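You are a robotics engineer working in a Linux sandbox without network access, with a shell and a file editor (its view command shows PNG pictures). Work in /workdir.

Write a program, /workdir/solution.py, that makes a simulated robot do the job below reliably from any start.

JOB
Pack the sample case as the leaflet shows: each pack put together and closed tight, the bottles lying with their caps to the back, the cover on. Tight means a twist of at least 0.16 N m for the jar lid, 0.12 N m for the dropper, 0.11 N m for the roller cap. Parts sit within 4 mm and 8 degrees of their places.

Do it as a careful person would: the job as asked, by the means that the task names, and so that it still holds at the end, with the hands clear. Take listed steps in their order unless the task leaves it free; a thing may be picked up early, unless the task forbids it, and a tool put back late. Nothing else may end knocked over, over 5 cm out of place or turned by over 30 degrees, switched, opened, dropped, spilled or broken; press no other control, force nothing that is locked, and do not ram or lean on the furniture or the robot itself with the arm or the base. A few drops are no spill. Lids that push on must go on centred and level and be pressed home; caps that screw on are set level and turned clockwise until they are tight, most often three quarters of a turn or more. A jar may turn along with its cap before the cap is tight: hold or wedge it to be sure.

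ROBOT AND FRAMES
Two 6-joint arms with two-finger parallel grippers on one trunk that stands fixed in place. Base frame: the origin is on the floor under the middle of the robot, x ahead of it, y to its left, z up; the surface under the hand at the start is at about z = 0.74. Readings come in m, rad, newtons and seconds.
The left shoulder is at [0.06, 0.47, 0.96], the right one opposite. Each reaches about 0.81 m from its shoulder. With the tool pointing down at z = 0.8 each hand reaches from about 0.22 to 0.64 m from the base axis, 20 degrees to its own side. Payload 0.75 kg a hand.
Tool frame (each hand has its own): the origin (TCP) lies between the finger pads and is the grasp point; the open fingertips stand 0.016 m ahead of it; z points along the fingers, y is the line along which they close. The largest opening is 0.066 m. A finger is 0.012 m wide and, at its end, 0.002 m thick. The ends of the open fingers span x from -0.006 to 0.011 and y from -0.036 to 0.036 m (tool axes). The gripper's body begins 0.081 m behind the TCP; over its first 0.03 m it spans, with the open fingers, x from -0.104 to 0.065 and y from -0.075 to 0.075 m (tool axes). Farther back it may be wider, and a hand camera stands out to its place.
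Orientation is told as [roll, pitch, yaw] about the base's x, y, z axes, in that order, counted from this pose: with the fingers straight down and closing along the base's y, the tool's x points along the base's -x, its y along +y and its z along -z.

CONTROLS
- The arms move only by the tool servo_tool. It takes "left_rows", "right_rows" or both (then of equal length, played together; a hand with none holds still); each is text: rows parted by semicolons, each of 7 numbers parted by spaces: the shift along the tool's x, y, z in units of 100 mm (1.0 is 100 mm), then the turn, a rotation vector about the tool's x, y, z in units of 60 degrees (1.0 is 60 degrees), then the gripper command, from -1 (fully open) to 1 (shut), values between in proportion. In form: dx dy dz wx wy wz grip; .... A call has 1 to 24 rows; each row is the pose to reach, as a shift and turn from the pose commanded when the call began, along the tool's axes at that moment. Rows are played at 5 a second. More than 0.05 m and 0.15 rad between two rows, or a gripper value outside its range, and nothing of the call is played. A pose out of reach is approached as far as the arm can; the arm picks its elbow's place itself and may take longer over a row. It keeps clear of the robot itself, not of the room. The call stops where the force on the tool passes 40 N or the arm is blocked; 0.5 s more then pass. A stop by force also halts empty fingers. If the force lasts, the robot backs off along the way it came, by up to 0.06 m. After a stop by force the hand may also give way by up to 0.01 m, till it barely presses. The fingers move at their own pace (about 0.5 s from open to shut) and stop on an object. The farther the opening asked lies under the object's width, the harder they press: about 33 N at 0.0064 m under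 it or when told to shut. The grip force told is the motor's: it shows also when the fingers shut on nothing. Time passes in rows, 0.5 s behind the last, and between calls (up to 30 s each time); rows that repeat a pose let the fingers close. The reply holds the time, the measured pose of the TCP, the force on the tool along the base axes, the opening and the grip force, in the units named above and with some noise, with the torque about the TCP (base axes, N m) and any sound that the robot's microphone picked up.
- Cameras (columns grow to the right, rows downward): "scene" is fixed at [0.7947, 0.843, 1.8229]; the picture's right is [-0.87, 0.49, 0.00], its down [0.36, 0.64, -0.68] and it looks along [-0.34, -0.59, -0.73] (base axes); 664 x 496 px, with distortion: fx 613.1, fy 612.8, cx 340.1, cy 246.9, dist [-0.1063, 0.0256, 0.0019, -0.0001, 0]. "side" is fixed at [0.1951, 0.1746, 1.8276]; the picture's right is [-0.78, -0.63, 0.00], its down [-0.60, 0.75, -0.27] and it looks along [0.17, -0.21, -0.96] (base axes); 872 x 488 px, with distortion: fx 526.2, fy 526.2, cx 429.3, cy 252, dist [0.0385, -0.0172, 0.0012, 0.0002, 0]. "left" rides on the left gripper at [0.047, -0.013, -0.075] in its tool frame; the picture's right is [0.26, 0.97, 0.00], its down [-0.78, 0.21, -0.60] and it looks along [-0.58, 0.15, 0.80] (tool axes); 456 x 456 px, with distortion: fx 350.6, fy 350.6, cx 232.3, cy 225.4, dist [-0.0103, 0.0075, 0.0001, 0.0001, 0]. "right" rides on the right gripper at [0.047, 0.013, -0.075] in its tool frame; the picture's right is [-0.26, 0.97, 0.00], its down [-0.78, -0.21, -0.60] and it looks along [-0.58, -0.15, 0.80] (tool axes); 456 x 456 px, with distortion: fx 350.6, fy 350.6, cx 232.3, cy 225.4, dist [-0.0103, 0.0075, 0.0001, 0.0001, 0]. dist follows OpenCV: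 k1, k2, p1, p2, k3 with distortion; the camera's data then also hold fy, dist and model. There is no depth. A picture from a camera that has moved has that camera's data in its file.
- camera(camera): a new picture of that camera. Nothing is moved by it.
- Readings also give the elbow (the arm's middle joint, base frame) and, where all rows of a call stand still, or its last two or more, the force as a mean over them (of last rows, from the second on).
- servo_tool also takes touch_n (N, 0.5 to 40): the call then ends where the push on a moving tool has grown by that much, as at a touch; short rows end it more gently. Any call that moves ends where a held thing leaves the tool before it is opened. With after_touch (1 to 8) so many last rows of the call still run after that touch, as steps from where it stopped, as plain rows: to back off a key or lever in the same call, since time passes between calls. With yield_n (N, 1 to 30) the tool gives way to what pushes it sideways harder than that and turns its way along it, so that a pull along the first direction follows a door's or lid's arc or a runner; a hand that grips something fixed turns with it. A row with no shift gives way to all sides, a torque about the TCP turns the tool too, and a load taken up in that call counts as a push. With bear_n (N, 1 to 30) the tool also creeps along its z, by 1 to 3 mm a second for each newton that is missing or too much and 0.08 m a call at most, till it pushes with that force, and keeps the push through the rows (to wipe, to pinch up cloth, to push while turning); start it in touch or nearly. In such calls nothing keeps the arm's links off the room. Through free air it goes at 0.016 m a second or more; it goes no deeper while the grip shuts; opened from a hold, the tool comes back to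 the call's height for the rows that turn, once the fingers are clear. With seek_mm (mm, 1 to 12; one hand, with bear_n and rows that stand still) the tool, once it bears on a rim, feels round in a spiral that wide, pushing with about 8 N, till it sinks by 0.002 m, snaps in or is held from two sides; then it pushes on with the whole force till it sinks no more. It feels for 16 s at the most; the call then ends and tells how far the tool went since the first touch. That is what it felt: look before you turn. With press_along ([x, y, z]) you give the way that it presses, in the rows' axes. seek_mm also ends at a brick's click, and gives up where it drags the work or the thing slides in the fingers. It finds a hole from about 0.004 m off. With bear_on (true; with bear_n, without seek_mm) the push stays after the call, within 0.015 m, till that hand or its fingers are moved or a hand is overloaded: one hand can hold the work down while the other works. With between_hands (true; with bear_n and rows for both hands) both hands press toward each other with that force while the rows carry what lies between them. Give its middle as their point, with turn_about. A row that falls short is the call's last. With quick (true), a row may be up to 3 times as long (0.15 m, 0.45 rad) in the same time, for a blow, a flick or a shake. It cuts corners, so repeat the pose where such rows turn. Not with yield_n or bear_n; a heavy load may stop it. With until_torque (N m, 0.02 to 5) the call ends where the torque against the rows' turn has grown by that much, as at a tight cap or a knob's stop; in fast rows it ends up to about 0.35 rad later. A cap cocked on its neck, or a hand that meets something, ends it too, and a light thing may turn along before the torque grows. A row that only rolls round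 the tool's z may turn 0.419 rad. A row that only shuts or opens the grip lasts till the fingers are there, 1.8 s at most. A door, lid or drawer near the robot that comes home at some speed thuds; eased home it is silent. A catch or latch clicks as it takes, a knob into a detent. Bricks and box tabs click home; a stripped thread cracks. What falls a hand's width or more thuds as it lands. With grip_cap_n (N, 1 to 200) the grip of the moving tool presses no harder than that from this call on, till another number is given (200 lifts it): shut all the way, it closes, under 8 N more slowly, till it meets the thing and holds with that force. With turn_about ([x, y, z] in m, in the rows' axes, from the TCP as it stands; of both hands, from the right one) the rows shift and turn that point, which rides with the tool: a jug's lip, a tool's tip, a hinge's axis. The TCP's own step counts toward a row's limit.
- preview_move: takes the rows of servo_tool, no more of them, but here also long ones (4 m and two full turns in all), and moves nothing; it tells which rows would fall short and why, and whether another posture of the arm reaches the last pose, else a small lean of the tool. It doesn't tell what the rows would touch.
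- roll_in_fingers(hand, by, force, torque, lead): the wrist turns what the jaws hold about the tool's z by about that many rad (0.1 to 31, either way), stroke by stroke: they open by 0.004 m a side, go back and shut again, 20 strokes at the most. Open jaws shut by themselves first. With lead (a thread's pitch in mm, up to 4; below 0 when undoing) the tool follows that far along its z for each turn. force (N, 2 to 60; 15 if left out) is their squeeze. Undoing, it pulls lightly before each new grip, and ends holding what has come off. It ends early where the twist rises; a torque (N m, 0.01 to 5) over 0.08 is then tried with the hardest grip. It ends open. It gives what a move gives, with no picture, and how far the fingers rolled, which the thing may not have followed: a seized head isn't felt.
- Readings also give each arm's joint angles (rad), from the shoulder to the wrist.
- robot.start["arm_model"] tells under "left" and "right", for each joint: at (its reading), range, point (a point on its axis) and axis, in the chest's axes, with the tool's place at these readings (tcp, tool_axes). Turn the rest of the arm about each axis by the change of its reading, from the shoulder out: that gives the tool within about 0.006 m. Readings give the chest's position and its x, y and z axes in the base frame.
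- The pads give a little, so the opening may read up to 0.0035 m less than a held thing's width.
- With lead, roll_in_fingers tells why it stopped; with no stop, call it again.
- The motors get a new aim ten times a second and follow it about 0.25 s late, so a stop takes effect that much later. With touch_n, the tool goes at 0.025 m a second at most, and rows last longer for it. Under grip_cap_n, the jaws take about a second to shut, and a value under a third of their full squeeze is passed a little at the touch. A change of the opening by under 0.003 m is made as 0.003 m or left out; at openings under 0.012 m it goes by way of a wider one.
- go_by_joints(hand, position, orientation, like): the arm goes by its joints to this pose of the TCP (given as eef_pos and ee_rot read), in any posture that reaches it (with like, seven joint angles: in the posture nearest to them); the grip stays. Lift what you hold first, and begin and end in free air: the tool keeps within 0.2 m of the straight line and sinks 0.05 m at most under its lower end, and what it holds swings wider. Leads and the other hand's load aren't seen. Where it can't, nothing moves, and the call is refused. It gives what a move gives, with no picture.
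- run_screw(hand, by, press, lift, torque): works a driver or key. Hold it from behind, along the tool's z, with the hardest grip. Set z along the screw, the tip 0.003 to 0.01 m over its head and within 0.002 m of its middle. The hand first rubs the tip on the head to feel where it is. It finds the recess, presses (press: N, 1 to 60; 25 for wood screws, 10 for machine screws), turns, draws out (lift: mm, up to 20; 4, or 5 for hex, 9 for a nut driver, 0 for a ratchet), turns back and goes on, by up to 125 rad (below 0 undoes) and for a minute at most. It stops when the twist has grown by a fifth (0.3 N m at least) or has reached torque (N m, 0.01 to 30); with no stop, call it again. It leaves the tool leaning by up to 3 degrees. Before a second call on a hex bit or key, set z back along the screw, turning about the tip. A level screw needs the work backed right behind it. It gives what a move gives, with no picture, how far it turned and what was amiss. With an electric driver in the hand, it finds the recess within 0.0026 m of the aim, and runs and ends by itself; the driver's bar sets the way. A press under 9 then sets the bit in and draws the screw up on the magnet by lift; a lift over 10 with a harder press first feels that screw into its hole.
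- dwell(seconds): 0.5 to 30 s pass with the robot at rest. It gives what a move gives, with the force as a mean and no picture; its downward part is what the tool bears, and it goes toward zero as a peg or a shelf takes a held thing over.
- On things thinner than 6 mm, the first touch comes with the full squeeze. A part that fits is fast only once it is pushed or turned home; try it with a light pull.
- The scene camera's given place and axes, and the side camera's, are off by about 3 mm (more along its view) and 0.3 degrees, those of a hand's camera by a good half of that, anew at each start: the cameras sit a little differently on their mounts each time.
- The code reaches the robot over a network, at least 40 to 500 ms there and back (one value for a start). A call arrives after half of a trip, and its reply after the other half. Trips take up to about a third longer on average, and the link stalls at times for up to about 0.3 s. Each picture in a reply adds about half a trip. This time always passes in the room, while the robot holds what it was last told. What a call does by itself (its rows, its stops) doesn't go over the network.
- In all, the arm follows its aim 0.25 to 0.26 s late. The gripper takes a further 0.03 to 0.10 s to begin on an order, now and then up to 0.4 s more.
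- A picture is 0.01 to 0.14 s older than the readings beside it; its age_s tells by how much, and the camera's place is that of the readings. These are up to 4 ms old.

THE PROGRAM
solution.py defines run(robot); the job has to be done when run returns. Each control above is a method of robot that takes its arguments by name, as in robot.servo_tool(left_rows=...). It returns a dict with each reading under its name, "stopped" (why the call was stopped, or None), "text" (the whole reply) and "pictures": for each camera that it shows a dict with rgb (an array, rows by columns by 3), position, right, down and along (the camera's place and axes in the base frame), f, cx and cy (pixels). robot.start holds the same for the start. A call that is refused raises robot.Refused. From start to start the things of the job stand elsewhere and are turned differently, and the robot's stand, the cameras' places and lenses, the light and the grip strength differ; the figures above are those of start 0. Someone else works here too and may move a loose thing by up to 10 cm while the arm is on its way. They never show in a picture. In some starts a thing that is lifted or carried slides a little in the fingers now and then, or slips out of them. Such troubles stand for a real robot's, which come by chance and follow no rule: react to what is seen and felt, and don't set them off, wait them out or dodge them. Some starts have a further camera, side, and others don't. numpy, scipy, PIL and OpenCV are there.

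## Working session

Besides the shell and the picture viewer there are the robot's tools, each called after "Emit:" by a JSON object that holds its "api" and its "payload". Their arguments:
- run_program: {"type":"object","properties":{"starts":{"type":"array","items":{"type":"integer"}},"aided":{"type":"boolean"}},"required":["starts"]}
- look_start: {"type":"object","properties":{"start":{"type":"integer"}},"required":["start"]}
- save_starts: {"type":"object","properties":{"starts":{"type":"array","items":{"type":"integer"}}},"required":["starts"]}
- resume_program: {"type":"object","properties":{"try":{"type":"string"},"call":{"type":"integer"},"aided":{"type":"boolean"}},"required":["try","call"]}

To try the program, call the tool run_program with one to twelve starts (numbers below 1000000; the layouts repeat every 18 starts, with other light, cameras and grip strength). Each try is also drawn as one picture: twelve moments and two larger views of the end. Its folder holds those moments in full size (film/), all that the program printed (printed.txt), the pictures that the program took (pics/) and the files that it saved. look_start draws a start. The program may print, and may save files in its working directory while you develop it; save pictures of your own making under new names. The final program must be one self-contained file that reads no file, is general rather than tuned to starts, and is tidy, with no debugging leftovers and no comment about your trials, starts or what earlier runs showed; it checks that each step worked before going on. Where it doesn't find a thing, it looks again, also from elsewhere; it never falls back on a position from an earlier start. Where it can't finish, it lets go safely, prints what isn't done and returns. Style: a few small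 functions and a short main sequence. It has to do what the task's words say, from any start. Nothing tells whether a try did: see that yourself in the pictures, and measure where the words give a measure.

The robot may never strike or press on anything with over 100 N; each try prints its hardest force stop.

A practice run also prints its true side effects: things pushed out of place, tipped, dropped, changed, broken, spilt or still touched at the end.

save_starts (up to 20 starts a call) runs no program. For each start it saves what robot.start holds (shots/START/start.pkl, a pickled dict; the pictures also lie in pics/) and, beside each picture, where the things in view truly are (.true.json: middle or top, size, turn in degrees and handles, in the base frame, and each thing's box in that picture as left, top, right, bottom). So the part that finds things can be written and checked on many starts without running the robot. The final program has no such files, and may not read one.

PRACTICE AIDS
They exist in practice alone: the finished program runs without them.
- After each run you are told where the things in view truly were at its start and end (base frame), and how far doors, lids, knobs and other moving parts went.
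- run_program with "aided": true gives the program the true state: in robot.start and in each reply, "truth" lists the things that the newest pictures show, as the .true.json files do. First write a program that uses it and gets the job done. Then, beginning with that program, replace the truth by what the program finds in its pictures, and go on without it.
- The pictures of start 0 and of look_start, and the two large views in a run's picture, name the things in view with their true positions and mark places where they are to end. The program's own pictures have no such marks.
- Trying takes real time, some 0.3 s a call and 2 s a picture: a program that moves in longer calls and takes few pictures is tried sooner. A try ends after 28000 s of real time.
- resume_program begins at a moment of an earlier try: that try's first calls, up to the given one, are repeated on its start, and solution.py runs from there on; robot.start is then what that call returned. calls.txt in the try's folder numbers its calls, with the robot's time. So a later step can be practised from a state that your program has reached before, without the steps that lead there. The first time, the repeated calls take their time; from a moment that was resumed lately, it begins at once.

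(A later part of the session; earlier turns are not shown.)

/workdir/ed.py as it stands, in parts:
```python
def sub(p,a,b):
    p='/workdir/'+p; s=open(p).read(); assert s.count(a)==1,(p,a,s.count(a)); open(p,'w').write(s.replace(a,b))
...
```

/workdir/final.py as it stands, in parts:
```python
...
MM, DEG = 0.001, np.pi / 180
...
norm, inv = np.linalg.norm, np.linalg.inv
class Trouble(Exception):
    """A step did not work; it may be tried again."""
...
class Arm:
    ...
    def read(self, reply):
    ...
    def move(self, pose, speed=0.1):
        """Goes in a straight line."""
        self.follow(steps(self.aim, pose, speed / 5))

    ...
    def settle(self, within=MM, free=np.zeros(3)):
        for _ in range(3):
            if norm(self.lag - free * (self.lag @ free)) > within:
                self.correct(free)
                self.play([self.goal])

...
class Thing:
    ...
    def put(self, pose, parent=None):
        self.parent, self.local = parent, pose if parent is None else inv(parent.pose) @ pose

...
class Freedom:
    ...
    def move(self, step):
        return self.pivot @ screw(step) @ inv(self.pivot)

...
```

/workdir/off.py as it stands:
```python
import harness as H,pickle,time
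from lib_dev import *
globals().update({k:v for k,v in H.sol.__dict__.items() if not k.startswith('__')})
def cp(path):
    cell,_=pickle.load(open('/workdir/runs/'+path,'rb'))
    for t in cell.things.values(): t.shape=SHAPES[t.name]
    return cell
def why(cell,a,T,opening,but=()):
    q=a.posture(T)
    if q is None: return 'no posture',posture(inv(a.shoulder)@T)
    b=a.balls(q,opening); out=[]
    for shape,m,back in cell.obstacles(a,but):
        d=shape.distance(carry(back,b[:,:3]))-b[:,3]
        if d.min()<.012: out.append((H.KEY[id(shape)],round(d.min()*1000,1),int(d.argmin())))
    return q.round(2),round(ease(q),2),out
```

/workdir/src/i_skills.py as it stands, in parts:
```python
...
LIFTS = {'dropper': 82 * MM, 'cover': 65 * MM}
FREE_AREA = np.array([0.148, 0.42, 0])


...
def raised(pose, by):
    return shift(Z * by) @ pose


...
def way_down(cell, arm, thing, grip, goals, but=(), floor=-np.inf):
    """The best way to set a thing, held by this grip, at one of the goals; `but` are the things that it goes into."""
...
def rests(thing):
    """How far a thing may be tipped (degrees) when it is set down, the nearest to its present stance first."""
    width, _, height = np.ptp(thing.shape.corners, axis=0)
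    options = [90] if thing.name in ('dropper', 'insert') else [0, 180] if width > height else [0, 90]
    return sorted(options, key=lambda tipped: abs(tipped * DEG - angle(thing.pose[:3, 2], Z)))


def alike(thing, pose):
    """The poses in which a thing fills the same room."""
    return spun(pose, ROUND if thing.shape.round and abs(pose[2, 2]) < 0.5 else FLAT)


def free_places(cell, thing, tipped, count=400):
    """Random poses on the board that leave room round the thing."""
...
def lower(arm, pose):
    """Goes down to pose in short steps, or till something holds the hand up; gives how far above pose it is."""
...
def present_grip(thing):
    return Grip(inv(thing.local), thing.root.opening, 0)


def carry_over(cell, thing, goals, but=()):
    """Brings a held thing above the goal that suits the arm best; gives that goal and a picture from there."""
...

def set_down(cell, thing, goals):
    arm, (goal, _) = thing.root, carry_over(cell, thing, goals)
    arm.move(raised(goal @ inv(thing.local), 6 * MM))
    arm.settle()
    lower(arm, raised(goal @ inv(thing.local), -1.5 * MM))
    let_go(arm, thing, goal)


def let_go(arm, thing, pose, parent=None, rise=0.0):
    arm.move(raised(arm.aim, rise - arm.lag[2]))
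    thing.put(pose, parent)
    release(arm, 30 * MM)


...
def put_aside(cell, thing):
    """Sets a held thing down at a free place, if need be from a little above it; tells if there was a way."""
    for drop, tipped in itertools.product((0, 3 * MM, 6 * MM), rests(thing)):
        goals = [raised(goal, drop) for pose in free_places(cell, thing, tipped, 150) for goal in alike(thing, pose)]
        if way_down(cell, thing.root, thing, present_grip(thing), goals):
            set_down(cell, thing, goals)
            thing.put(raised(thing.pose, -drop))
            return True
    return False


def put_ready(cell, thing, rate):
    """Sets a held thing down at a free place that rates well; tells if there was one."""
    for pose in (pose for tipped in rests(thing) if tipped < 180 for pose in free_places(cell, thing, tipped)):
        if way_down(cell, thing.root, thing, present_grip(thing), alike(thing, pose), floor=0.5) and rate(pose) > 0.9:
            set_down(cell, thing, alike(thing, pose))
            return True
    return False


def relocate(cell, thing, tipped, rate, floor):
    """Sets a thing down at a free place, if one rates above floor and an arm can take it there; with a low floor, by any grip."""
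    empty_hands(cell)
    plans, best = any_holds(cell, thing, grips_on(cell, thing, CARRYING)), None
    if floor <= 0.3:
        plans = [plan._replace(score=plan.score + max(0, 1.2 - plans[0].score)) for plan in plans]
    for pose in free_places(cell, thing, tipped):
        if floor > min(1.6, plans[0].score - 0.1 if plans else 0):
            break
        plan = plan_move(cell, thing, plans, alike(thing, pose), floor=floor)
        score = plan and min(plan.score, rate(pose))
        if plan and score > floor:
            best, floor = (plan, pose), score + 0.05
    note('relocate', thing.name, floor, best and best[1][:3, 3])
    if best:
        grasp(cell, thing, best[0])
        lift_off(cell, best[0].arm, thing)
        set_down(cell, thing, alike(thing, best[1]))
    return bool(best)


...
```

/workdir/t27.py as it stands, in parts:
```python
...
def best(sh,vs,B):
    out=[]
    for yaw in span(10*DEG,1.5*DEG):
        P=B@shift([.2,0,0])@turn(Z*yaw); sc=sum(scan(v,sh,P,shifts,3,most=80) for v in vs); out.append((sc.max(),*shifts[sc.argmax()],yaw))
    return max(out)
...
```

```bash
cd /workdir; rm -rf src_ctx16; cp -r src src_ctx16; grep -n "set_down\|put_aside" src/*.py | cut -c1-160; python3 - <<'EOF'
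from ed import sub, cut
p='src/i_skills.py'
sub(p,'''def set_down(cell, thing, goals):
    arm, (goal, _) = thing.root, carry_over(cell, thing, goals)
    arm.move(raised(goal @ inv(thing.local), 6 * MM))
    arm.settle()
    lower(arm, raised(goal @ inv(thing.local), -1.5 * MM))
    let_go(arm, thing, goal)
''','''def set_down(cell, thing, poses, drop=0.0):
    """Sets a held thing down at one of these poses, letting go `drop` above it; tells if there was a way."""
    arm, goals = thing.root, [raised(goal, drop) for pose in poses for goal in alike(thing, pose)]
    if not way_down(cell, arm, thing, present_grip(thing), goals):
        return False
    goal, _ = carry_over(cell, thing, goals)
    arm.move(raised(goal @ inv(thing.local), 6 * MM))
    arm.settle()
    lower(arm, raised(goal @ inv(thing.local), -1.5 * MM))
    let_go(arm, thing, raised(goal, -drop))
    return True
''')
sub(p,'''    for drop, tipped in itertools.product((0, 3 * MM, 6 * MM), rests(thing)):
        goals = [raised(goal, drop) for pose in free_places(cell, thing, tipped, 150) for goal in alike(thing, pose)]
        if way_down(cell, thing.root, thing, present_grip(thing), goals):
            set_down(cell, thing, goals)
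            thing.put(raised(thing.pose, -drop))
            return True
    return False
''','''    return any(set_down(cell, thing, free_places(cell, thing, tipped, 150), drop) for drop in DROPS for tipped in rests(thing))
''')
sub(p,'''            set_down(cell, thing, alike(thing, pose))
            return True
    return False
''','''            return set_down(cell, thing, [pose])
    return False
''')
sub(p,'''        set_down(cell, thing, alike(thing, best[1]))
''','''        if not any(set_down(cell, thing, [best[1]], drop) for drop in DROPS):
            raise Trouble(f'found no way to set the {thing.name} down')
''')
sub(p,'''FREE_AREA = np.array([0.148, 0.42, 0])
''','''DROPS = 0, 3 * MM, 6 * MM
FREE_AREA = np.array([0.148, 0.42, 0])
''')
EOF
grep -n "set_down" *.py | grep -v "^final\|^solution" | cut -c1-140; python3 build.py; cat dry.py | head -60
```

```text
src/i_skills.py:279:def set_down(cell, thing, goals):
src/i_skills.py:298:def put_aside(cell, thing):
src/i_skills.py:303:            set_down(cell, thing, goals)
src/i_skills.py:313:            set_down(cell, thing, alike(thing, pose))
src/i_skills.py:335:        set_down(cell, thing, alike(thing, best[1]))
src/j_joints.py:167:        if (thing := cell.held(arm)) in (None, but) or put_aside(cell, thing):
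src/j_joints.py:171:        elif not (hand_over(cell, thing, grips_on(cell, thing, CARRYING)) and put_aside(cell, thing)):
src/l_job.py:152:    if (put_aside(cell, cover) if cover.root in cell.arms
used once: ['__getitem__']
2367 lines; over 130: 0 longest 130
"""dev: runs the planning of the whole job with a perfect make-believe robot"""
from off import *
S=H.sol
class Rob:
    Refused=KeyError
    def __init__(s,n): s.start=start(n)
def call(cell,control,**k): H.STATE['calls']+=1; cell.heard+='snap'; return {'stopped':None}
def play(arm,path,**o):
    arm.goal=arm.q=path[-1]; H.STATE['calls']+=1+len(path)//24; H.STATE['t']+=len(path)/5+1; arm.cell.heard+='snap'
    if arm.grip>arm.opening-.002 or not arm.holding: arm.opening=arm.grip; arm.holding=False
S.Arm.play=play; S.Cell.call=call
def look(cell,arm=None): H.STATE['calls']+=2; H.STATE['pics']+=1
S.Cell.look=look; S.adjust=lambda cell,views,*f,**k:[Match(.7,100)]*len(f); H.show=lambda *a,**k:None
S.review=S.watch=S.check_seat=S.shows_stem=lambda *a:None
def close_on(arm,thing,grip):
    S.creep_to(arm,thing.pose@grip.pose,arm.aim[:3,2]); arm.grip=0; arm.opening=grip.width; arm.holding=True; return True
S.close_on=close_on
def twist_tight(arm,giver,axis,twist): arm.follow(S.turning(arm.aim,axis,3)); return True
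S.twist_tight=twist_tight
def layout(n,flip=0):
    cell=Cell(Rob(n)); T={H.NAMES.get(k,k):v for k,v in truth(n).items()}
    for name in cell.things:
        if name=='leaflet': continue
        if name not in T: print('  not in truth',name); continue
        t=dict(T[name])
        if name=='perfume bottle' and t['tilt']<45: t['yaw']+=90
        if name in('perfume bottle','dropper bottle','perfume cap') and t['tilt']>45: t['yaw']-=90
        if n==12 and name=='perfume bottle': t['yaw']=0
        elif flip and t['tilt']>45: t['yaw']+=180
        cell[name].put(H.true_pose(t,name))
    cell['dropper'].put(cell['hanger'].pose@HANGING,cell['hanger'])
    f=[f for f in glob.glob('/workdir/runs/03[89]_start*/leaflet.npy') if int(f.split('start')[1].split('/')[0])%18==n]
    cell['leaflet'].put(np.load(f[0]))
    for a in cell.arms: a.q=a.goal=a.home
    return cell
if __name__=='__main__':
    import sys,io
    verbose='-v' in sys.argv
    for n in [int(a) for a in sys.argv[1:] if a.isdigit()]:
        for flip in (0,1) if '-f' in sys.argv else (0,):
            log=io.StringIO(); H.STATE.update(log=None if verbose else log,calls=0,t=0,pics=0); cell=layout(n,flip); t0=time.time(); res='OK'
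            try: S.work(cell)
            except Trouble as e: res=f'FAIL {steps_left(cell)[0][1]}: {e}'
            L=log.getvalue().splitlines()
            print(n,flip,res,'calls',H.STATE['calls'],'cpu',round(time.time()-t0),'reloc',[' '.join(l.split('relocate ')[1].split('[')[0].split()) for l in L if 'relocate' in l],'low',[' '.join(l.split('grasp ')[1].split('[')[0].split()) for l in L if 'grasp' in l and float(l.rsplit('[',1)[0].split()[-1])<1.0],'meet',sum('meeting' in l for l in L),list(dict.fromkeys(l.split('TROUBLE')[1] for l in L if 'TROUBLE' in l)),flush=True)
```

```bash
cd /workdir; (timeout 500 python3 dry.py 2 9 > dry_a.txt 2>&1 & timeout 500 python3 dry.py 14 15 > dry_b.txt 2>&1; wait); cut -c1-400 dry_a.txt dry_b.txt; cat exp.py; df -h /workdir | tail -1
```

```text
2 0 OK calls 657 cpu 35 reloc ['dropper bottle 1.577', 'insert 1.416', 'roller cap 0.3 None', 'roller cap 0.3 None', 'roller bottle 1.597', 'roller cap 1.388', 'perfume bottle 0.3 None', 'perfume bottle 1.511', 'compact 1.633'] low [] meet 5 []
9 0 OK calls 568 cpu 36 reloc ['roller cap 1.826', 'perfume bottle 0.3 None', 'perfume bottle 1.514'] low [] meet 5 []
14 0 OK calls 548 cpu 26 reloc ['perfume bottle 0.3 None', 'perfume bottle 1.689'] low [] meet 5 []
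15 0 OK calls 543 cpu 32 reloc ['perfume bottle 0.3 None', 'perfume bottle 1.296'] low [] meet 5 []
def go(robot):
    run(robot); note('END left:',[(a.__name__,n) for a,n in steps_left(H.STATE['cell'])])
/dev/vda        252G   19G   63G  23% /
```

```bash
cd /workdir; cp final.py solution.py; cp final.py final_062.py; python3 -c "import ast;ast.parse(open('solution.py').read())"; grep -n "open(\|pickle\|note(\|H\.\(show\|check\|save\)" solution.py | head; wc solution.py
```

```text
  2366  14932 114917 solution.py
```

Emit:
{"api": "run_program", "payload": {"starts": [300,301,302,303,304,305,306,307,308,309,310,311]}}

```text
start 300: the program ran to its end; ended at 3204 s after 1683 calls; force stops 0; side effects: none; picture: runs/062_start300/film.png
truly, at the start (base frame, m): cream jar middle [0.429, 0.476, 0.762], turned 85.0 degrees; inner cup middle [0.364, 0.044, 0.764], turned -121.0 degrees; jar liner middle [0.393, 0.314, 0.754], turned -85.0 degrees; dropper bottle middle [0.425, -0.072, 0.788], turned 29.0 degrees; roller bottle middle [0.577, -0.357, 0.781], turned -160.0 degrees; perfume bottle middle [0.725, -0.277, 0.752], turned 91.0 degrees; powder compact middle [0.361, -0.175, 0.759], turned -170.0 degrees; case cover middle [0.557, 0.31, 0.787], turned -90.0 degrees; jar lid middle [0.376, 0.154, 0.758], turned -76.0 degrees; dropper middle [0.587, -0.18, 0.809], turned -90.0 degrees; roller insert middle [0.469, -0.285, 0.757], turned 134.0 degrees; roller cap middle [0.506, -0.138, 0.76], turned 83.0 degrees; perfume cap middle [0.376, -0.296, 0.763], turned -144.0 degrees; kitting board middle [0.502, 0.02, 0.745], turned -90.0 degrees; sample case middle [0.547, 0.02, 0.763], turned -90.0 degrees; dropper hanger middle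 [0.587, -0.18, 0.782], turned -90.0 degrees
truly, at the end (base frame, m): cream jar middle [0.58, 0.103, 0.778], turned -1.0 degrees; inner cup middle [0.58, 0.103, 0.781], turned 26.0 degrees; jar liner middle [0.581, 0.103, 0.793], turned -145.0 degrees; dropper bottle middle [0.53, 0.037, 0.779], turned 91.0 degrees; roller bottle middle [0.536, -0.008, 0.777], turned -90.0 degrees; perfume bottle middle [0.543, -0.063, 0.776], turned 90.0 degrees; powder compact middle [0.508, 0.104, 0.776], turned 90.0 degrees; case cover middle [0.545, 0.021, 0.793], turned -90.0 degrees; jar lid middle [0.58, 0.103, 0.793], turned -36.0 degrees; dropper middle [0.55, 0.037, 0.779], turned 91.0 degrees; roller insert middle [0.57, -0.008, 0.777], turned 112.0 degrees; roller cap middle [0.571, -0.008, 0.777], turned 0.0 degrees; perfume cap middle [0.575, -0.063, 0.776], turned -90.0 degrees
Setback: the roller bottle is not where it was.
Setback: the roller bottle is not where it was.
Setback: the insert did not snap in.
Setback: the roller bottle is not where it was.

start 301: the program ran to its end; ended at 2207 s after 1332 calls; force stops 0; side effects: none; picture: runs/062_start301/film.png
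truly, at the start (base frame, m): cream jar middle [0.31, 0.398, 0.766], turned 26.0 degrees; inner cup middle [0.359, -0.017, 0.764], turned -32.0 degrees; jar liner middle [0.306, 0.282, 0.754], turned -94.0 degrees; dropper bottle middle [0.3, -0.399, 0.788], turned 130.0 degrees; roller bottle middle [0.509, -0.397, 0.781], turned 139.0 degrees; perfume bottle middle [0.538, -0.311, 0.791], turned -30.0 degrees; powder compact middle [0.446, -0.227, 0.759], turned 35.0 degrees; case cover middle [0.561, 0.28, 0.787], turned 3.0 degrees; jar lid middle [0.329, 0.073, 0.758], turned -33.0 degrees; dropper middle [0.537, -0.23, 0.809], turned -90.0 degrees; roller insert middle [0.323, -0.451, 0.757], turned -57.0 degrees; roller cap middle [0.334, -0.224, 0.76], turned 91.0 degrees; perfume cap middle [0.479, -0.335, 0.763], turned 51.0 degrees; kitting board middle [0.452, -0.03, 0.745], turned -90.0 degrees; sample case middle [0.497, -0.03, 0.763], turned -90.0 degrees; dropper hanger middle [0.537, -0.23, 0.782], turned -90.0 degrees
truly, at the end (base frame, m): cream jar middle [0.529, 0.049, 0.778], turned -167.0 degrees; inner cup middle [0.528, 0.049, 0.781], turned 49.0 degrees; dropper bottle middle [0.481, -0.016, 0.779], turned 90.0 degrees; roller bottle middle [0.487, -0.063, 0.777], turned -90.0 degrees; perfume bottle middle [0.492, -0.118, 0.776], turned -90.0 degrees; powder compact middle [0.458, 0.05, 0.776], turned 180.0 degrees; case cover middle [0.495, -0.036, 0.793], turned -90.0 degrees; jar lid middle [0.529, 0.049, 0.793], turned 15.0 degrees; dropper middle [0.5, -0.016, 0.779], turned -90.0 degrees; roller insert middle [0.521, -0.063, 0.777], turned 89.0 degrees; roller cap middle [0.521, -0.063, 0.777], turned -90.0 degrees; perfume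 cap middle [0.525, -0.118, 0.776], turned 90.0 degrees; dropper hanger middle [0.537, -0.23, 0.782], turned -90.0 degrees
Setback: the compact is not where it was.

start 302: the program ran to its end; ended at 2682 s after 1336 calls; force stops 0; side effects: none; picture: runs/062_start302/film.png
truly, at the start (base frame, m): cream jar middle [0.363, 0.418, 0.764], turned 67.0 degrees; inner cup middle [0.357, 0.222, 0.764], turned 26.0 degrees; jar liner middle [0.417, -0.065, 0.754], turned -31.0 degrees; dropper bottle middle [0.582, -0.423, 0.788], turned -11.0 degrees; roller bottle middle [0.463, -0.35, 0.781], turned 12.0 degrees; perfume bottle middle [0.553, -0.325, 0.791], turned 44.0 degrees; powder compact middle [0.416, 0.018, 0.759], turned -70.0 degrees; case cover middle [0.557, 0.26, 0.787], turned -90.0 degrees; jar lid middle [0.407, 0.11, 0.758], turned -90.0 degrees; dropper middle [0.587, -0.23, 0.809], turned -90.0 degrees; roller insert middle [0.52, -0.467, 0.757], turned -67.0 degrees; roller cap middle [0.389, -0.14, 0.76], turned -7.0 degrees; perfume cap middle [0.4, -0.499, 0.752], turned -1.0 degrees; kitting board middle [0.502, -0.03, 0.745], turned -90.0 degrees; sample case middle [0.547, -0.03, 0.763], turned -90.0 degrees; dropper hanger middle [0.587, -0.23, 0.782], turned -90.0 degrees
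truly, at the end (base frame, m): cream jar middle [0.576, 0.047, 0.778], turned -15.0 degrees; inner cup middle [0.576, 0.047, 0.781], turned 126.0 degrees; jar liner middle [0.577, 0.047, 0.793], turned 33.0 degrees; dropper bottle middle [0.526, -0.019, 0.779], turned 89.0 degrees; roller bottle middle [0.532, -0.065, 0.777], turned -90.0 degrees; perfume bottle middle [0.538, -0.12, 0.776], turned 90.0 degrees; powder compact middle [0.503, 0.048, 0.776], turned 0.0 degrees; case cover middle [0.54, -0.037, 0.793], turned -90.0 degrees; jar lid middle [0.576, 0.047, 0.793], turned -170.0 degrees; dropper middle [0.546, -0.02, 0.779], turned -91.0 degrees; roller insert middle [0.565, -0.065, 0.777], turned -90.0 degrees; roller cap middle [0.566, -0.065, 0.777], turned 90.0 degrees; perfume cap middle [0.57, -0.12, 0.776], turned 90.0 degrees
Setback: the roller bottle does not seem to be in its seat.

start 303: the program ran to its end; ended at 2109 s after 1290 calls; force stops 0; side effects: none; picture: runs/062_start303/film.png
truly, at the start (base frame, m): cream jar middle [0.348, 0.349, 0.766], turned -173.0 degrees; inner cup middle [0.387, 0.272, 0.764], turned 177.0 degrees; jar liner middle [0.309, 0.167, 0.754], turned 63.0 degrees; dropper bottle middle [0.476, -0.225, 0.788], turned -3.0 degrees; roller bottle middle [0.43, -0.218, 0.781], turned -65.0 degrees; perfume bottle middle [0.299, -0.29, 0.791], turned -91.0 degrees; powder compact middle [0.577, -0.36, 0.759], turned -96.0 degrees; case cover middle [0.507, 0.26, 0.787], turned -90.0 degrees; jar lid middle [0.352, 0.058, 0.758], turned 79.0 degrees; dropper middle [0.537, -0.23, 0.809], turned -90.0 degrees; roller insert middle [0.485, -0.5, 0.748], turned 37.0 degrees; roller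 cap middle [0.471, -0.276, 0.76], turned -86.0 degrees; perfume cap middle [0.316, -0.38, 0.763], turned -53.0 degrees; kitting board middle [0.452, -0.03, 0.745], turned -90.0 degrees; sample case middle [0.497, -0.03, 0.763], turned -90.0 degrees; dropper hanger middle [0.537, -0.23, 0.782], turned -90.0 degrees
truly, at the end (base frame, m): cream jar middle [0.53, 0.052, 0.778], turned 93.0 degrees; inner cup middle [0.531, 0.053, 0.781], turned 149.0 degrees; jar liner middle [0.531, 0.053, 0.793], turned 173.0 degrees; dropper bottle middle [0.485, -0.015, 0.779], turned -89.0 degrees; roller bottle middle [0.492, -0.061, 0.777], turned -89.0 degrees; perfume bottle middle [0.499, -0.116, 0.776], turned 92.0 degrees; powder compact middle [0.459, 0.05, 0.776], turned -88.0 degrees; case cover middle [0.499, -0.032, 0.793], turned -88.0 degrees; jar lid middle [0.53, 0.052, 0.793], turned 77.0 degrees; dropper middle [0.505, -0.014, 0.779], turned -89.0 degrees; roller insert middle [0.525, -0.06, 0.777], turned -90.0 degrees; roller cap middle [0.526, -0.06, 0.777], turned -89.0 degrees; perfume cap middle [0.531, -0.115, 0.776], turned -88.0 degrees; dropper hanger middle [0.537, -0.23, 0.782], turned -90.0 degrees

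start 304: the program ran to its end; ended at 2348 s after 1201 calls; force stops 0; side effects: none; picture: runs/062_start304/film.png
truly, at the start (base frame, m): cream jar middle [0.362, 0.406, 0.766], turned -111.0 degrees; inner cup middle [0.309, 0.302, 0.764], turned -155.0 degrees; jar liner middle [0.362, 0.192, 0.754], turned -90.0 degrees; dropper bottle middle [0.475, -0.445, 0.788], turned -9.0 degrees; roller bottle middle [0.377, -0.394, 0.781], turned -18.0 degrees; perfume bottle middle [0.461, -0.357, 0.791], turned -139.0 degrees; powder compact middle [0.321, -0.129, 0.759], turned -180.0 degrees; case cover middle [0.528, 0.352, 0.787], turned 110.0 degrees; jar lid middle [0.354, 0.071, 0.758], turned -111.0 degrees; dropper middle [0.537, -0.23, 0.809], turned -90.0 degrees; roller insert middle [0.345, -0.307, 0.757], turned 145.0 degrees; roller cap middle [0.542, -0.409, 0.76], turned 28.0 degrees; perfume cap middle [0.571, -0.348, 0.763], turned 107.0 degrees; kitting board middle [0.452, -0.03, 0.745], turned -90.0 degrees; sample case middle [0.497, -0.03, 0.763], turned -90.0 degrees; dropper hanger middle [0.537, -0.23, 0.782], turned -90.0 degrees
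truly, at the end (base frame, m): inner cup middle [0.53, 0.054, 0.781], turned 63.0 degrees; jar liner middle [0.53, 0.054, 0.793], turned -170.0 degrees; dropper bottle middle [0.481, -0.013, 0.779], turned 91.0 degrees; roller bottle middle [0.488, -0.059, 0.777], turned 90.0 degrees; perfume bottle middle [0.495, -0.113, 0.776], turned -89.0 degrees; powder compact middle [0.459, 0.052, 0.776], turned -90.0 degrees; case cover middle [0.496, -0.03, 0.793], turned 90.0 degrees; jar lid middle [0.53, 0.053, 0.793], turned -66.0 degrees; dropper middle [0.501, -0.013, 0.779], turned 91.0 degrees; roller cap middle [0.522, -0.059, 0.777], turned -90.0 degrees; perfume cap middle [0.527, -0.113, 0.776], turned -89.0 degrees; dropper hanger middle [0.537, -0.23, 0.782], turned -90.0 degrees

start 305: the program ran to its end; ended at 2285 s after 1388 calls; force stops 0; side effects: none; picture: runs/062_start305/film.png
truly, at the start (base frame, m): cream jar middle [0.383, 0.446, 0.766], turned 160.0 degrees; inner cup middle [0.424, 0.318, 0.764], turned -45.0 degrees; jar liner middle [0.417, -0.068, 0.754], turned -4.0 degrees; dropper bottle middle [0.4, -0.002, 0.788], turned -38.0 degrees; roller bottle middle [0.597, -0.282, 0.781], turned -104.0 degrees; perfume bottle middle [0.432, -0.265, 0.791], turned 100.0 degrees; powder compact middle [0.404, 0.066, 0.759], turned -16.0 degrees; case cover middle [0.557, 0.31, 0.787], turned -90.0 degrees; jar lid middle [0.37, 0.182, 0.758], turned 126.0 degrees; dropper middle [0.587, -0.18, 0.809], turned -90.0 degrees; roller insert middle [0.397, -0.209, 0.757], turned 116.0 degrees; roller cap middle [0.516, -0.207, 0.76], turned -39.0 degrees; perfume cap middle [0.36, -0.074, 0.763], turned -52.0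 degrees; kitting board middle [0.502, 0.02, 0.745], turned -90.0 degrees; dropper hanger middle [0.587, -0.18, 0.782], turned -90.0 degrees; sample case middle [0.547, 0.02, 0.763], turned -90.0 degrees
truly, at the end (base frame, m): cream jar middle [0.577, 0.104, 0.778], turned 100.0 degrees; inner cup middle [0.577, 0.105, 0.781], turned -64.0 degrees; jar liner middle [0.577, 0.104, 0.793], turned -179.0 degrees; dropper bottle middle [0.531, 0.037, 0.779], turned -89.0 degrees; roller bottle middle [0.537, -0.01, 0.777], turned 92.0 degrees; perfume bottle middle [0.546, -0.063, 0.776], turned 92.0 degrees; powder compact middle [0.505, 0.103, 0.776], turned 2.0 degrees; case cover middle [0.545, 0.02, 0.793], turned -89.0 degrees; jar lid middle [0.577, 0.104, 0.793], turned -171.0 degrees; dropper middle [0.55, 0.038, 0.779], turned 91.0 degrees; roller insert middle [0.571, -0.009, 0.777], turned 92.0 degrees; roller cap middle [0.572, -0.009, 0.777], turned -88.0 degrees; perfume cap middle [0.579, -0.062, 0.776], turned 92.0 degrees
Setback: the jar is not where it was.

start 306: the program ran to its end; ended at 2570 s after 1353 calls; force stops 0; side effects: none; picture: runs/062_start306/film.png
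truly, at the start (base frame, m): cream jar middle [0.368, 0.353, 0.766], turned -46.0 degrees; inner cup middle [0.39, 0.081, 0.764], turned 134.0 degrees; jar liner middle [0.412, 0.242, 0.754], turned -90.0 degrees; dropper bottle middle [0.37, -0.296, 0.788], turned -54.0 degrees; roller bottle middle [0.395, -0.395, 0.781], turned 110.0 degrees; perfume bottle middle [0.583, -0.396, 0.791], turned -65.0 degrees; powder compact middle [0.402, -0.164, 0.759], turned 66.0 degrees; case cover middle [0.557, 0.31, 0.787], turned -90.0 degrees; jar lid middle [0.407, 0.16, 0.758], turned -90.0 degrees; dropper middle [0.587, -0.18, 0.809], turned -90.0 degrees; roller insert middle [0.484, -0.187, 0.757], turned -180.0 degrees; roller cap middle [0.463, -0.253, 0.76], turned 151.0 degrees; perfume cap middle [0.582, -0.296, 0.763], turned 171.0 degrees; kitting board middle [0.502, 0.02, 0.745], turned -90.0 degrees; dropper hanger middle [0.587, -0.18, 0.782], turned -90.0 degrees; sample case middle [0.547, 0.02, 0.763], turned -90.0 degrees
truly, at the end (base frame, m): cream jar middle [0.577, 0.101, 0.778], turned 61.0 degrees; inner cup middle [0.577, 0.102, 0.781], turned -47.0 degrees; jar liner middle [0.578, 0.102, 0.793], turned -122.0 degrees; dropper bottle middle [0.529, 0.036, 0.778], turned -168.0 degrees; roller bottle middle [0.536, -0.011, 0.777], turned -90.0 degrees; perfume bottle middle [0.543, -0.066, 0.776], turned -90.0 degrees; powder compact middle [0.505, 0.1, 0.776], turned -90.0 degrees; case cover middle [0.544, 0.016, 0.793], turned -89.0 degrees; jar lid middle [0.577, 0.101, 0.793], turned 160.0 degrees; dropper middle [0.549, 0.036, 0.778], turned -89.0 degrees; roller insert middle [0.57, -0.011, 0.777], turned -89.0 degrees; roller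 cap middle [0.57, -0.011, 0.777], turned 91.0 degrees; perfume cap middle [0.576, -0.066, 0.776], turned 90.0 degrees

start 307: the program ran to its end; ended at 2356 s after 1317 calls; force stops 0; side effects: none; picture: runs/062_start307/film.png
truly, at the start (base frame, m): cream jar middle [0.358, 0.328, 0.766], turned -90.0 degrees; inner cup middle [0.433, 0.33, 0.764], turned -121.0 degrees; jar liner middle [0.393, 0.237, 0.754], turned 29.0 degrees; dropper bottle middle [0.355, -0.383, 0.788], turned 110.0 degrees; roller bottle middle [0.377, -0.212, 0.781], turned 15.0 degrees; perfume bottle middle [0.521, -0.471, 0.752], turned 23.0 degrees; powder compact middle [0.413, 0.006, 0.759], turned 146.0 degrees; case cover middle [0.557, 0.31, 0.787], turned -90.0 degrees; jar lid middle [0.407, 0.16, 0.758], turned -90.0 degrees; dropper middle [0.587, -0.18, 0.809], turned -90.0 degrees; roller insert middle [0.531, -0.216, 0.757], turned 80.0 degrees; roller cap middle [0.402, -0.099, 0.76], turned 71.0 degrees; perfume cap middle [0.356, -0.32, 0.763], turned 159.0 degrees; dropper hanger middle [0.587, -0.18, 0.782], turned -90.0 degrees; kitting board middle [0.502, 0.02, 0.745], turned -90.0 degrees; sample case middle [0.547, 0.02, 0.763], turned -90.0 degrees
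truly, at the end (base frame, m): cream jar middle [0.578, 0.102, 0.778], turned -108.0 degrees; inner cup middle [0.579, 0.102, 0.781], turned -106.0 degrees; jar liner middle [0.579, 0.102, 0.793], turned -32.0 degrees; dropper bottle middle [0.53, 0.034, 0.779], turned 89.0 degrees; roller bottle middle [0.537, -0.013, 0.777], turned 91.0 degrees; perfume bottle middle [0.543, -0.066, 0.776], turned 91.0 degrees; powder compact middle [0.506, 0.102, 0.776], turned -180.0 degrees; case cover middle [0.545, 0.017, 0.793], turned -90.0 degrees; jar lid middle [0.578, 0.102, 0.793], turned 160.0 degrees; dropper middle [0.55, 0.034, 0.779], turned 89.0 degrees; roller cap middle [0.571, -0.012, 0.777], turned 90.0 degrees; perfume cap middle [0.575, -0.065, 0.776], turned -89.0 degrees

start 308: the program ran to its end; ended at 2862 s after 1340 calls; force stops 0; side effects: none; picture: runs/062_start308/film.png
truly, at the start (base frame, m): cream jar middle [0.343, 0.441, 0.766], turned 61.0 degrees; inner cup middle [0.306, 0.34, 0.764], turned 89.0 degrees; jar liner middle [0.314, 0.247, 0.754], turned -156.0 degrees; dropper bottle middle [0.31, 0.111, 0.788], turned -94.0 degrees; roller bottle middle [0.547, -0.301, 0.781], turned 158.0 degrees; perfume bottle middle [0.313, -0.29, 0.791], turned 10.0 degrees; powder compact middle [0.354, -0.376, 0.759], turned -154.0 degrees; case cover middle [0.507, 0.31, 0.787], turned -90.0 degrees; jar lid middle [0.345, 0.034, 0.758], turned 88.0 degrees; dropper middle [0.537, -0.18, 0.809], turned -90.0 degrees; roller insert middle [0.563, -0.35, 0.757], turned 24.0 degrees; roller cap middle [0.56, -0.262, 0.76], turned 128.0 degrees; perfume cap middle [0.442, -0.31, 0.763], turned 61.0 degrees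; dropper hanger middle [0.537, -0.18, 0.782], turned -90.0 degrees; kitting board middle [0.452, 0.02, 0.745], turned -90.0 degrees; sample case middle [0.497, 0.02, 0.763], turned -90.0 degrees
truly, at the end (base frame, m): cream jar middle [0.529, 0.104, 0.778], turned -47.0 degrees; inner cup middle [0.528, 0.103, 0.781], turned -15.0 degrees; dropper bottle middle [0.48, 0.037, 0.779], turned -89.0 degrees; roller bottle middle [0.487, -0.01, 0.777], turned -90.0 degrees; perfume bottle middle [0.494, -0.064, 0.776], turned 91.0 degrees; powder compact middle [0.456, 0.104, 0.776], turned -180.0 degrees; case cover middle [0.495, 0.019, 0.793], turned 91.0 degrees; jar lid middle [0.529, 0.104, 0.793], turned 10.0 degrees; dropper middle [0.499, 0.037, 0.779], turned -89.0 degrees; roller insert middle [0.521, -0.01, 0.777], turned 90.0 degrees; roller cap middle [0.521, -0.009, 0.777], turned -179.0 degrees; perfume cap middle [0.526, -0.063, 0.776], turned -89.0 degrees; dropper hanger middle [0.537, -0.18, 0.782], turned -90.0 degrees
Setback: the cover is not where it was.

start 309: the program ran to its end; ended at 2117 s after 1234 calls; force stops 0; side effects: none; picture: runs/062_start309/film.png
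truly, at the start (base frame, m): cream jar middle [0.373, 0.456, 0.766], turned 72.0 degrees; inner cup middle [0.316, 0.32, 0.764], turned -117.0 degrees; jar liner middle [0.362, 0.242, 0.754], turned -90.0 degrees; dropper bottle middle [0.396, -0.22, 0.788], turned -113.0 degrees; roller bottle middle [0.549, -0.358, 0.781], turned 69.0 degrees; perfume bottle middle [0.329, -0.065, 0.791], turned 6.0 degrees; powder compact middle [0.379, -0.341, 0.759], turned 10.0 degrees; case cover middle [0.56, 0.394, 0.787], turned 74.0 degrees; jar lid middle [0.342, 0.109, 0.758], turned -85.0 degrees; dropper middle [0.537, -0.18, 0.809], turned -90.0 degrees; roller insert middle [0.358, 0.013, 0.757], turned -37.0 degrees; roller cap middle [0.335, -0.21, 0.76], turned -115.0 degrees; perfume cap middle [0.452, -0.385, 0.763], turned -23.0 degrees; kitting board middle [0.452, 0.02, 0.745], turned -90.0 degrees; sample case middle [0.497, 0.02, 0.763], turned -90.0 degrees; dropper hanger middle [0.537, -0.18, 0.782], turned -90.0 degrees
truly, at the end (base frame, m): cream jar middle [0.529, 0.1, 0.778], turned -161.0 degrees; inner cup middle [0.529, 0.1, 0.781], turned 61.0 degrees; jar liner middle [0.529, 0.1, 0.793], turned 130.0 degrees; dropper bottle middle [0.48, 0.032, 0.779], turned -90.0 degrees; roller bottle middle [0.487, -0.012, 0.777], turned -90.0 degrees; perfume bottle middle [0.493, -0.067, 0.776], turned -90.0 degrees; powder compact middle [0.457, 0.1, 0.776], turned 0.0 degrees; case cover middle [0.495, 0.015, 0.793], turned 90.0 degrees; jar lid middle [0.529, 0.1, 0.793], turned -33.0 degrees; dropper middle [0.5, 0.033, 0.779], turned 90.0 degrees; roller insert middle [0.521, -0.012, 0.777], turned 90.0 degrees; roller cap middle [0.521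, -0.012, 0.777], turned -90.0 degrees; perfume cap middle [0.526, -0.067, 0.776], turned -90.0 degrees; dropper hanger middle [0.537, -0.18, 0.782], turned -90.0 degrees

start 310: the program ran to its end; ended at 3988 s after 2056 calls; force stops 0; side effects: case dropper on the floor; case vial broken; picture: runs/062_start310/film.png
truly, at the start (base frame, m): cream jar middle [0.388, 0.393, 0.766], turned 148.0 degrees; inner cup middle [0.362, 0.12, 0.764], turned 73.0 degrees; jar liner middle [0.441, 0.465, 0.752], turned 93.0 degrees; dropper bottle middle [0.35, -0.093, 0.788], turned -27.0 degrees; roller bottle middle [0.509, -0.187, 0.781], turned 54.0 degrees; perfume bottle middle [0.369, -0.264, 0.791], turned 145.0 degrees; powder compact middle [0.49, -0.327, 0.759], turned 110.0 degrees; case cover middle [0.557, 0.31, 0.787], turned -90.0 degrees; jar lid middle [0.409, 0.009, 0.758], turned 23.0 degrees; dropper middle [0.587, -0.18, 0.809], turned -90.0 degrees; roller insert middle [0.548, -0.39, 0.757], turned -165.0 degrees; roller cap middle [0.362, -0.348, 0.76], turned 45.0 degrees; perfume cap middle [0.45, -0.225, 0.763], turned -45.0 degrees; dropper hanger middle [0.587, -0.18, 0.782], turned -90.0 degrees; kitting board middle [0.502, 0.02, 0.745], turned -90.0 degrees; sample case middle [0.547, 0.02, 0.763], turned -90.0 degrees
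truly, at the end (base frame, m): cream jar middle [0.58, 0.109, 0.778], turned 74.0 degrees; inner cup middle [0.58, 0.11, 0.781], turned 51.0 degrees; jar liner middle [0.579, 0.11, 0.793], turned 40.0 degrees; dropper bottle middle [-8.58, 3.1, -59.968], turned -36.0 degrees; roller bottle middle [0.509, -0.187, 0.781], turned 54.0 degrees; perfume bottle middle [0.369, -0.264, 0.791], turned 145.0 degrees; powder compact middle [0.49, -0.327, 0.759], turned 110.0 degrees; case cover middle [0.557, 0.31, 0.787], turned -90.0 degrees; jar lid middle [0.58, 0.109, 0.793], turned 57.0 degrees; dropper middle [0.487, 0.598, 0.016], turned -87.0 degrees; roller insert middle [0.548, -0.39, 0.757], turned -165.0 degrees; roller cap middle [0.362, -0.348, 0.76], turned 45.0 degrees; perfume cap middle [0.45, -0.225, 0.763], turned -45.0 degrees
Setback: the dropper bottle is not where it was.
Setback: cannot find the dropper.
Setback: cannot find the dropper.
Setback: missed the dropper bottle.
Setback: missed the dropper bottle.
Setback: missed the dropper bottle.
Setback: missed the dropper bottle.
Setback: the dropper is not where it was.
Setback: missed the dropper bottle.
Setback: missed the dropper bottle.
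Setback: the dropper bottle is not where it was.
Stopped: the dropper bottle is not where it was. Not done: put_in (dropper), screw_tight (dropper), put_in (dropper bottle), put_in (insert), press_home (insert), put_in (roller cap), screw_tight (roller cap), put_in (roller bottle), put_in (perfume cap), press_home (perfume cap), put_in (perfume bottle), put_in (compact), put_in (cover)

start 311: the program ran to its end; ended at 2180 s after 1299 calls; force stops 0; side effects: none; picture: runs/062_start311/film.png
truly, at the start (base frame, m): cream jar middle [0.368, 0.344, 0.766], turned -170.0 degrees; inner cup middle [0.428, 0.255, 0.764], turned -171.0 degrees; jar liner middle [0.367, 0.133, 0.754], turned 52.0 degrees; dropper bottle middle [0.386, -0.468, 0.788], turned -90.0 degrees; roller bottle middle [0.644, -0.332, 0.781], turned -39.0 degrees; perfume bottle middle [0.577, -0.344, 0.791], turned 136.0 degrees; powder compact middle [0.367, -0.3, 0.759], turned 37.0 degrees; case cover middle [0.557, 0.26, 0.787], turned -90.0 degrees; jar lid middle [0.413, 0.042, 0.758], turned 53.0 degrees; dropper middle [0.587, -0.23, 0.809], turned -90.0 degrees; roller insert middle [0.412, -0.147, 0.757], turned -70.0 degrees; roller cap middle [0.593, -0.427, 0.76], turned 80.0 degrees; perfume cap middle [0.378, -0.22, 0.763], turned -114.0 degrees; kitting board middle [0.502, -0.03, 0.745], turned -90.0 degrees; sample case middle [0.547, -0.03, 0.763], turned -90.0 degrees; dropper hanger middle [0.587, -0.23, 0.782], turned -90.0 degrees
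truly, at the end (base frame, m): cream jar middle [0.577, 0.051, 0.778], turned 120.0 degrees; inner cup middle [0.578, 0.051, 0.781], turned -175.0 degrees; jar liner middle [0.579, 0.051, 0.793], turned -16.0 degrees; dropper bottle middle [0.529, -0.016, 0.779], turned -89.0 degrees; roller bottle middle [0.536, -0.063, 0.777], turned -89.0 degrees; perfume bottle middle [0.544, -0.116, 0.776], turned 91.0 degrees; powder compact middle [0.505, 0.051, 0.776], turned 1.0 degrees; case cover middle [0.545, -0.033, 0.793], turned -89.0 degrees; jar lid middle [0.577, 0.051, 0.793], turned -18.0 degrees; dropper middle [0.549, -0.015, 0.779], turned -89.0 degrees; roller insert middle [0.57, -0.063, 0.777], turned -78.0 degrees; roller cap middle [0.571, -0.063, 0.777], turned -179.0 degrees; perfume cap middle [0.576, -0.116, 0.776], turned -89.0 degrees
```

View /workdir/runs/062_start310/film.png

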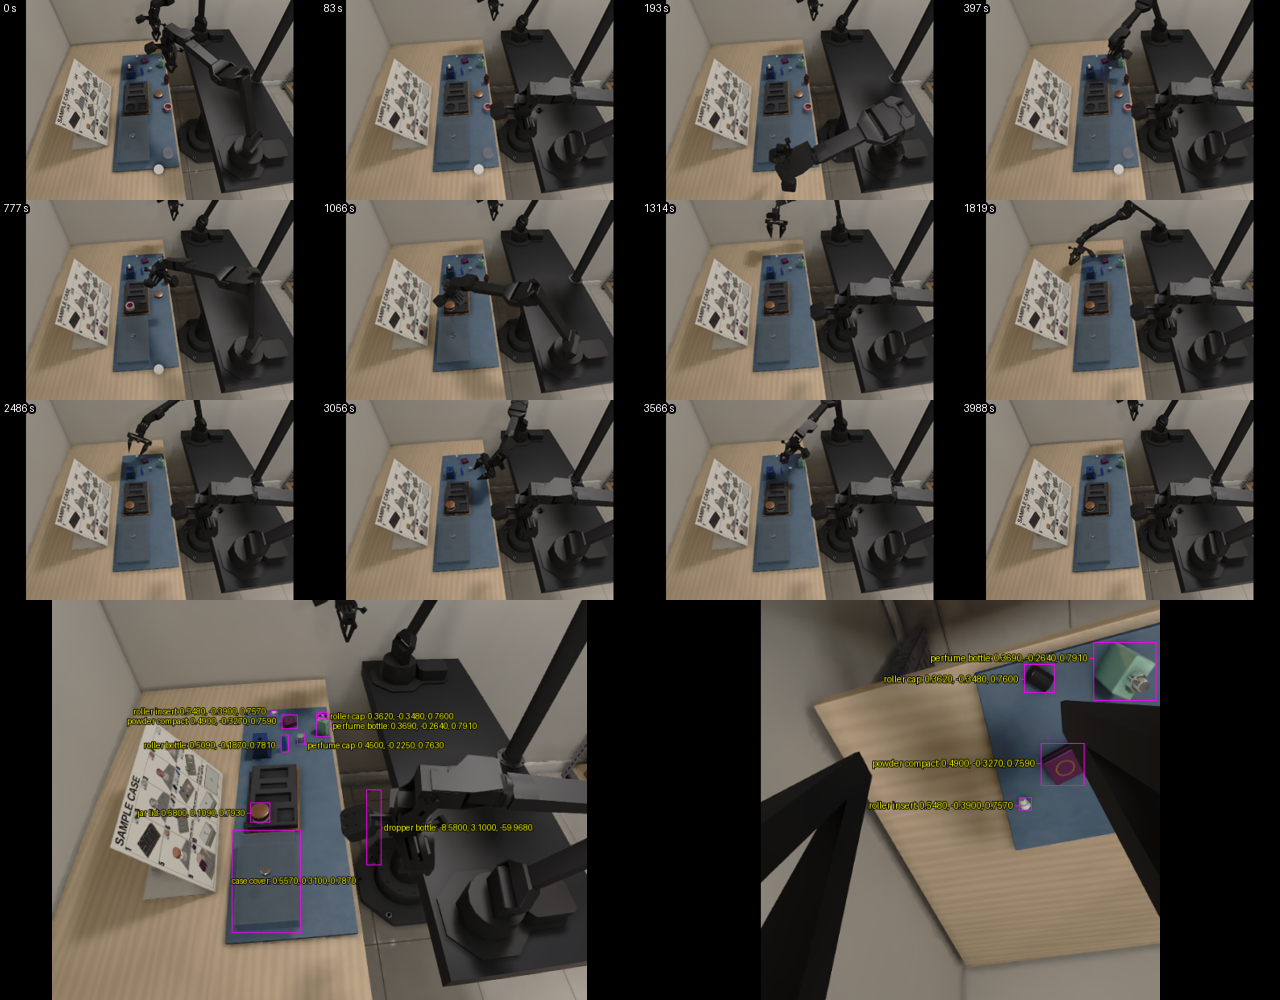

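```bash
cd /workdir; cat pv.py; ls runs/062_start310; ls runs/062_start310/pics | wc -l; sed -n 1,5p runs/062_start310/calls.txt | cut -c1-200; cat lv.py
```

```text
"""dev: python3 pv.py RUN from to cols scale [max] -> view/a.png of the program's own pictures"""
import sys,glob,os
from lib_dev import *
num=lambda f:int(os.path.basename(f).split('_')[0])
fs=[f for f in sorted(glob.glob(f'runs/{sys.argv[1]}/pics/*.png'),key=num) if int(sys.argv[2])<=num(f)<=int(sys.argv[3])][:int(sys.argv[6]) if len(sys.argv)>6 else 99]
sheet([(255*(np.array(Image.open(f).convert('RGB'))/255)**.7).astype(np.uint8) for f in fs],'a',int(sys.argv[4]),float(sys.argv[5]),[os.path.basename(f)[:-4] for f in fs])
calls.txt
film
film.png
pics
printed.txt
solution.py
1094
1 0.8 s go_by_joints
2 1.7 s go_by_joints
3 4.1 s servo_tool
4 7.8 s servo_tool
5 9.0 s dwell
"""dev: python3 lv.py RUN thing[,thing] half k cols call call ... -> view/a.png: crops of looks (raw | overlay)"""
import harness as H,sys,glob,numpy as np,cv2
from sol import *
run,names,half,k,cols=sys.argv[1],sys.argv[2].split(','),int(sys.argv[3]),float(sys.argv[4]),int(sys.argv[5]); tiles=[]
for c in sys.argv[6:]:
    fs=sorted(glob.glob(f'runs/{run}/looks/*.pkl')); f=min(fs,key=lambda f:abs(int(f[-8:-4])-int(c)))
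    cell,v=H.replay(f); th=[cell[n] for n in names if cell[n].known]; t=v.truth.get(names[0])
    if cell[names[0]].known: p=v.project(carry(cell[names[0]].seen(v),cell[names[0]].shape.middle))
    else: p=v.project(carry(inv(v.pose),np.array(t['centre'])))
    im=cv2.getRectSubPix((255*(v.rgb/255)**.8).astype(np.uint8),(2*half,2*half),tuple(map(float,p))); im=cv2.resize(im,None,fx=k,fy=k,interpolation=cv2.INTER_CUBIC)
    for x in th:
        for q in v.project(carry(x.seen(v),v.outline(x.shape,x.seen(v),[x])[0])): cv2.circle(im,tuple(np.int32(np.round((q-p+half)*k-.5))),1,(255,0,0),-1)
    cv2.putText(im,f[-8:-4],(3,14),0,.5,(255,255,0),1); tiles.append(im)
while len(tiles)%cols: tiles.append(0*tiles[0])
cv2.imwrite('view/a.png',np.vstack([np.hstack(tiles[i:i+cols]) for i in range(0,len(tiles),cols)])[...,::-1])
```

```bash
cd /workdir; awk '$2>1060 && $2<1340' runs/062_start310/calls.txt | awk '{printf "%s:%s:%s ", $1,$2,substr($4,1,3)}' | fold -w 200; echo; ls runs/062_start310/pics | grep png | sort -n | awk -F_ '$1>400' | head -3; ls runs/062_start310/pics | grep png | sort -n | tail -2; ls runs/062_start310/film
```

```text
532:1060.1:ser 533:1061.6:ser 534:1065.4:ser 535:1066.5:dwe 536:1066.6:cam 537:1071.5:ser 538:1072.6:dwe 539:1072.8:cam 540:1080.0:ser 541:1081.6:ser 542:1084.3:ser 543:1085.5:dwe 544:1085.6:cam 545:1
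088.9:ser 546:1090.0:dwe 547:1090.2:cam 548:1092.8:ser 549:1094.0:dwe 550:1094.1:cam 551:1096.3:ser 552:1097.5:dwe 553:1097.7:cam 554:1102.5:ser 555:1106.3:ser 556:1107.4:dwe 557:1107.5:cam 558:1112.1
:ser 559:1115.8:ser 560:1116.9:dwe 561:1117.0:cam 562:1118.2:ser 563:1119.1:ser 564:1119.9:ser 565:1121.8:ser 566:1123.5:ser 567:1124.6:dwe 568:1124.7:cam 569:1127.8:ser 570:1128.9:dwe 571:1129.1:cam 
572:1130.4:ser 573:1131.2:ser 574:1132.1:ser 575:1132.9:ser 576:1134.0:dwe 577:1134.2:cam 578:1135.7:ser 579:1136.5:ser 580:1137.4:ser 581:1138.4:ser 582:1139.4:ser 583:1140.5:ser 584:1141.5:ser 585:1
142.5:ser 586:1143.6:ser 587:1144.6:ser 588:1145.7:ser 589:1146.7:ser 590:1147.7:ser 591:1148.8:ser 592:1149.8:ser 593:1150.9:ser 594:1151.9:ser 595:1153.0:ser 596:1154.0:ser 597:1157.2:ser 598:1158.3
:ser 599:1159.2:ser 600:1160.0:ser 601:1160.8:ser 602:1161.7:ser 603:1162.7:ser 604:1163.8:ser 605:1164.8:ser 606:1168.2:ser 607:1169.3:ser 608:1170.2:ser 609:1171.0:ser 610:1171.9:ser 611:1172.9:ser 
612:1174.0:ser 613:1175.0:ser 614:1176.1:ser 615:1177.1:ser 616:1178.3:dwe 617:1178.4:cam 618:1179.4:ser 619:1181.5:ser 620:1182.5:ser 621:1183.6:dwe 622:1183.8:cam 623:1187.7:ser 624:1188.8:dwe 625:1
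189.0:cam 626:1193.2:ser 627:1194.3:dwe 628:1194.5:cam 629:1195.5:go_ 630:1196.3:go_ 631:1199.4:ser 632:1200.6:dwe 633:1200.7:cam 634:1202.9:ser 635:1204.0:dwe 636:1204.2:cam 637:1206.2:ser 638:1207.3
:dwe 639:1207.4:cam 640:1209.2:ser 641:1210.3:dwe 642:1210.5:cam 643:1212.2:ser 644:1213.4:dwe 645:1213.5:cam 646:1224.0:ser 647:1225.1:dwe 648:1225.2:cam 649:1231.3:ser 650:1234.3:ser 651:1235.5:dwe 
652:1235.6:cam 653:1240.5:ser 654:1241.7:dwe 655:1241.8:cam 656:1245.8:ser 657:1246.9:dwe 658:1247.0:cam 659:1249.0:ser 660:1250.2:dwe 661:1250.3:cam 662:1252.3:ser 663:1253.5:dwe 664:1253.6:cam 665:1
256.2:ser 666:1257.3:dwe 667:1257.5:cam 668:1265.7:ser 669:1269.4:ser 670:1270.6:dwe 671:1270.7:cam 672:1275.9:ser 673:1277.1:dwe 674:1277.3:cam 675:1282.3:ser 676:1283.4:dwe 677:1283.5:cam 678:1286.0
:ser 679:1291.5:ser 680:1293.9:ser 681:1295.0:dwe 682:1295.2:cam 683:1303.9:ser 684:1306.5:ser 685:1307.7:dwe 686:1307.8:cam 687:1310.6:ser 688:1311.8:dwe 689:1311.9:cam 690:1314.3:ser 691:1315.4:dwe 
692:1315.6:cam 693:1318.0:ser 694:1319.1:dwe 695:1319.2:cam 696:1321.4:ser 697:1322.6:dwe 698:1322.7:cam 699:1326.1:ser 700:1327.2:dwe 701:1327.3:cam 702:1329.7:ser 703:1330.8:dwe 704:1331.0:cam 705:1
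333.4:ser 706:1334.5:dwe 707:1334.6:cam 708:1338.0:ser 
402_left.png
409_left.png
413_left.png
2126_left.png
2129_left.png
00_0s.png
01_83s.png
02_193s.png
03_397s.png
04_777s.png
05_1066s.png
06_1314s.png
07_1819s.png
08_2486s.png
09_3056s.png
10_3566s.png
11_3988s.png
```

```bash
cd /workdir; ls runs/062_start310/pics | grep png | sort -n | awk -F_ '$1>530 && $1<680' | tr '\n' ' '; python3 pv.py 062_start310 545 675 5 0.62 25
```

```text
545_right.png 565_left.png 568_right.png 573_right.png 589_left.png 592_left.png 597_right.png 600_right.png 603_right.png 606_right.png 610_left.png 614_right.png 622_right.png 625_right.png 631_right.png 671_right.png 677_right.png 
```

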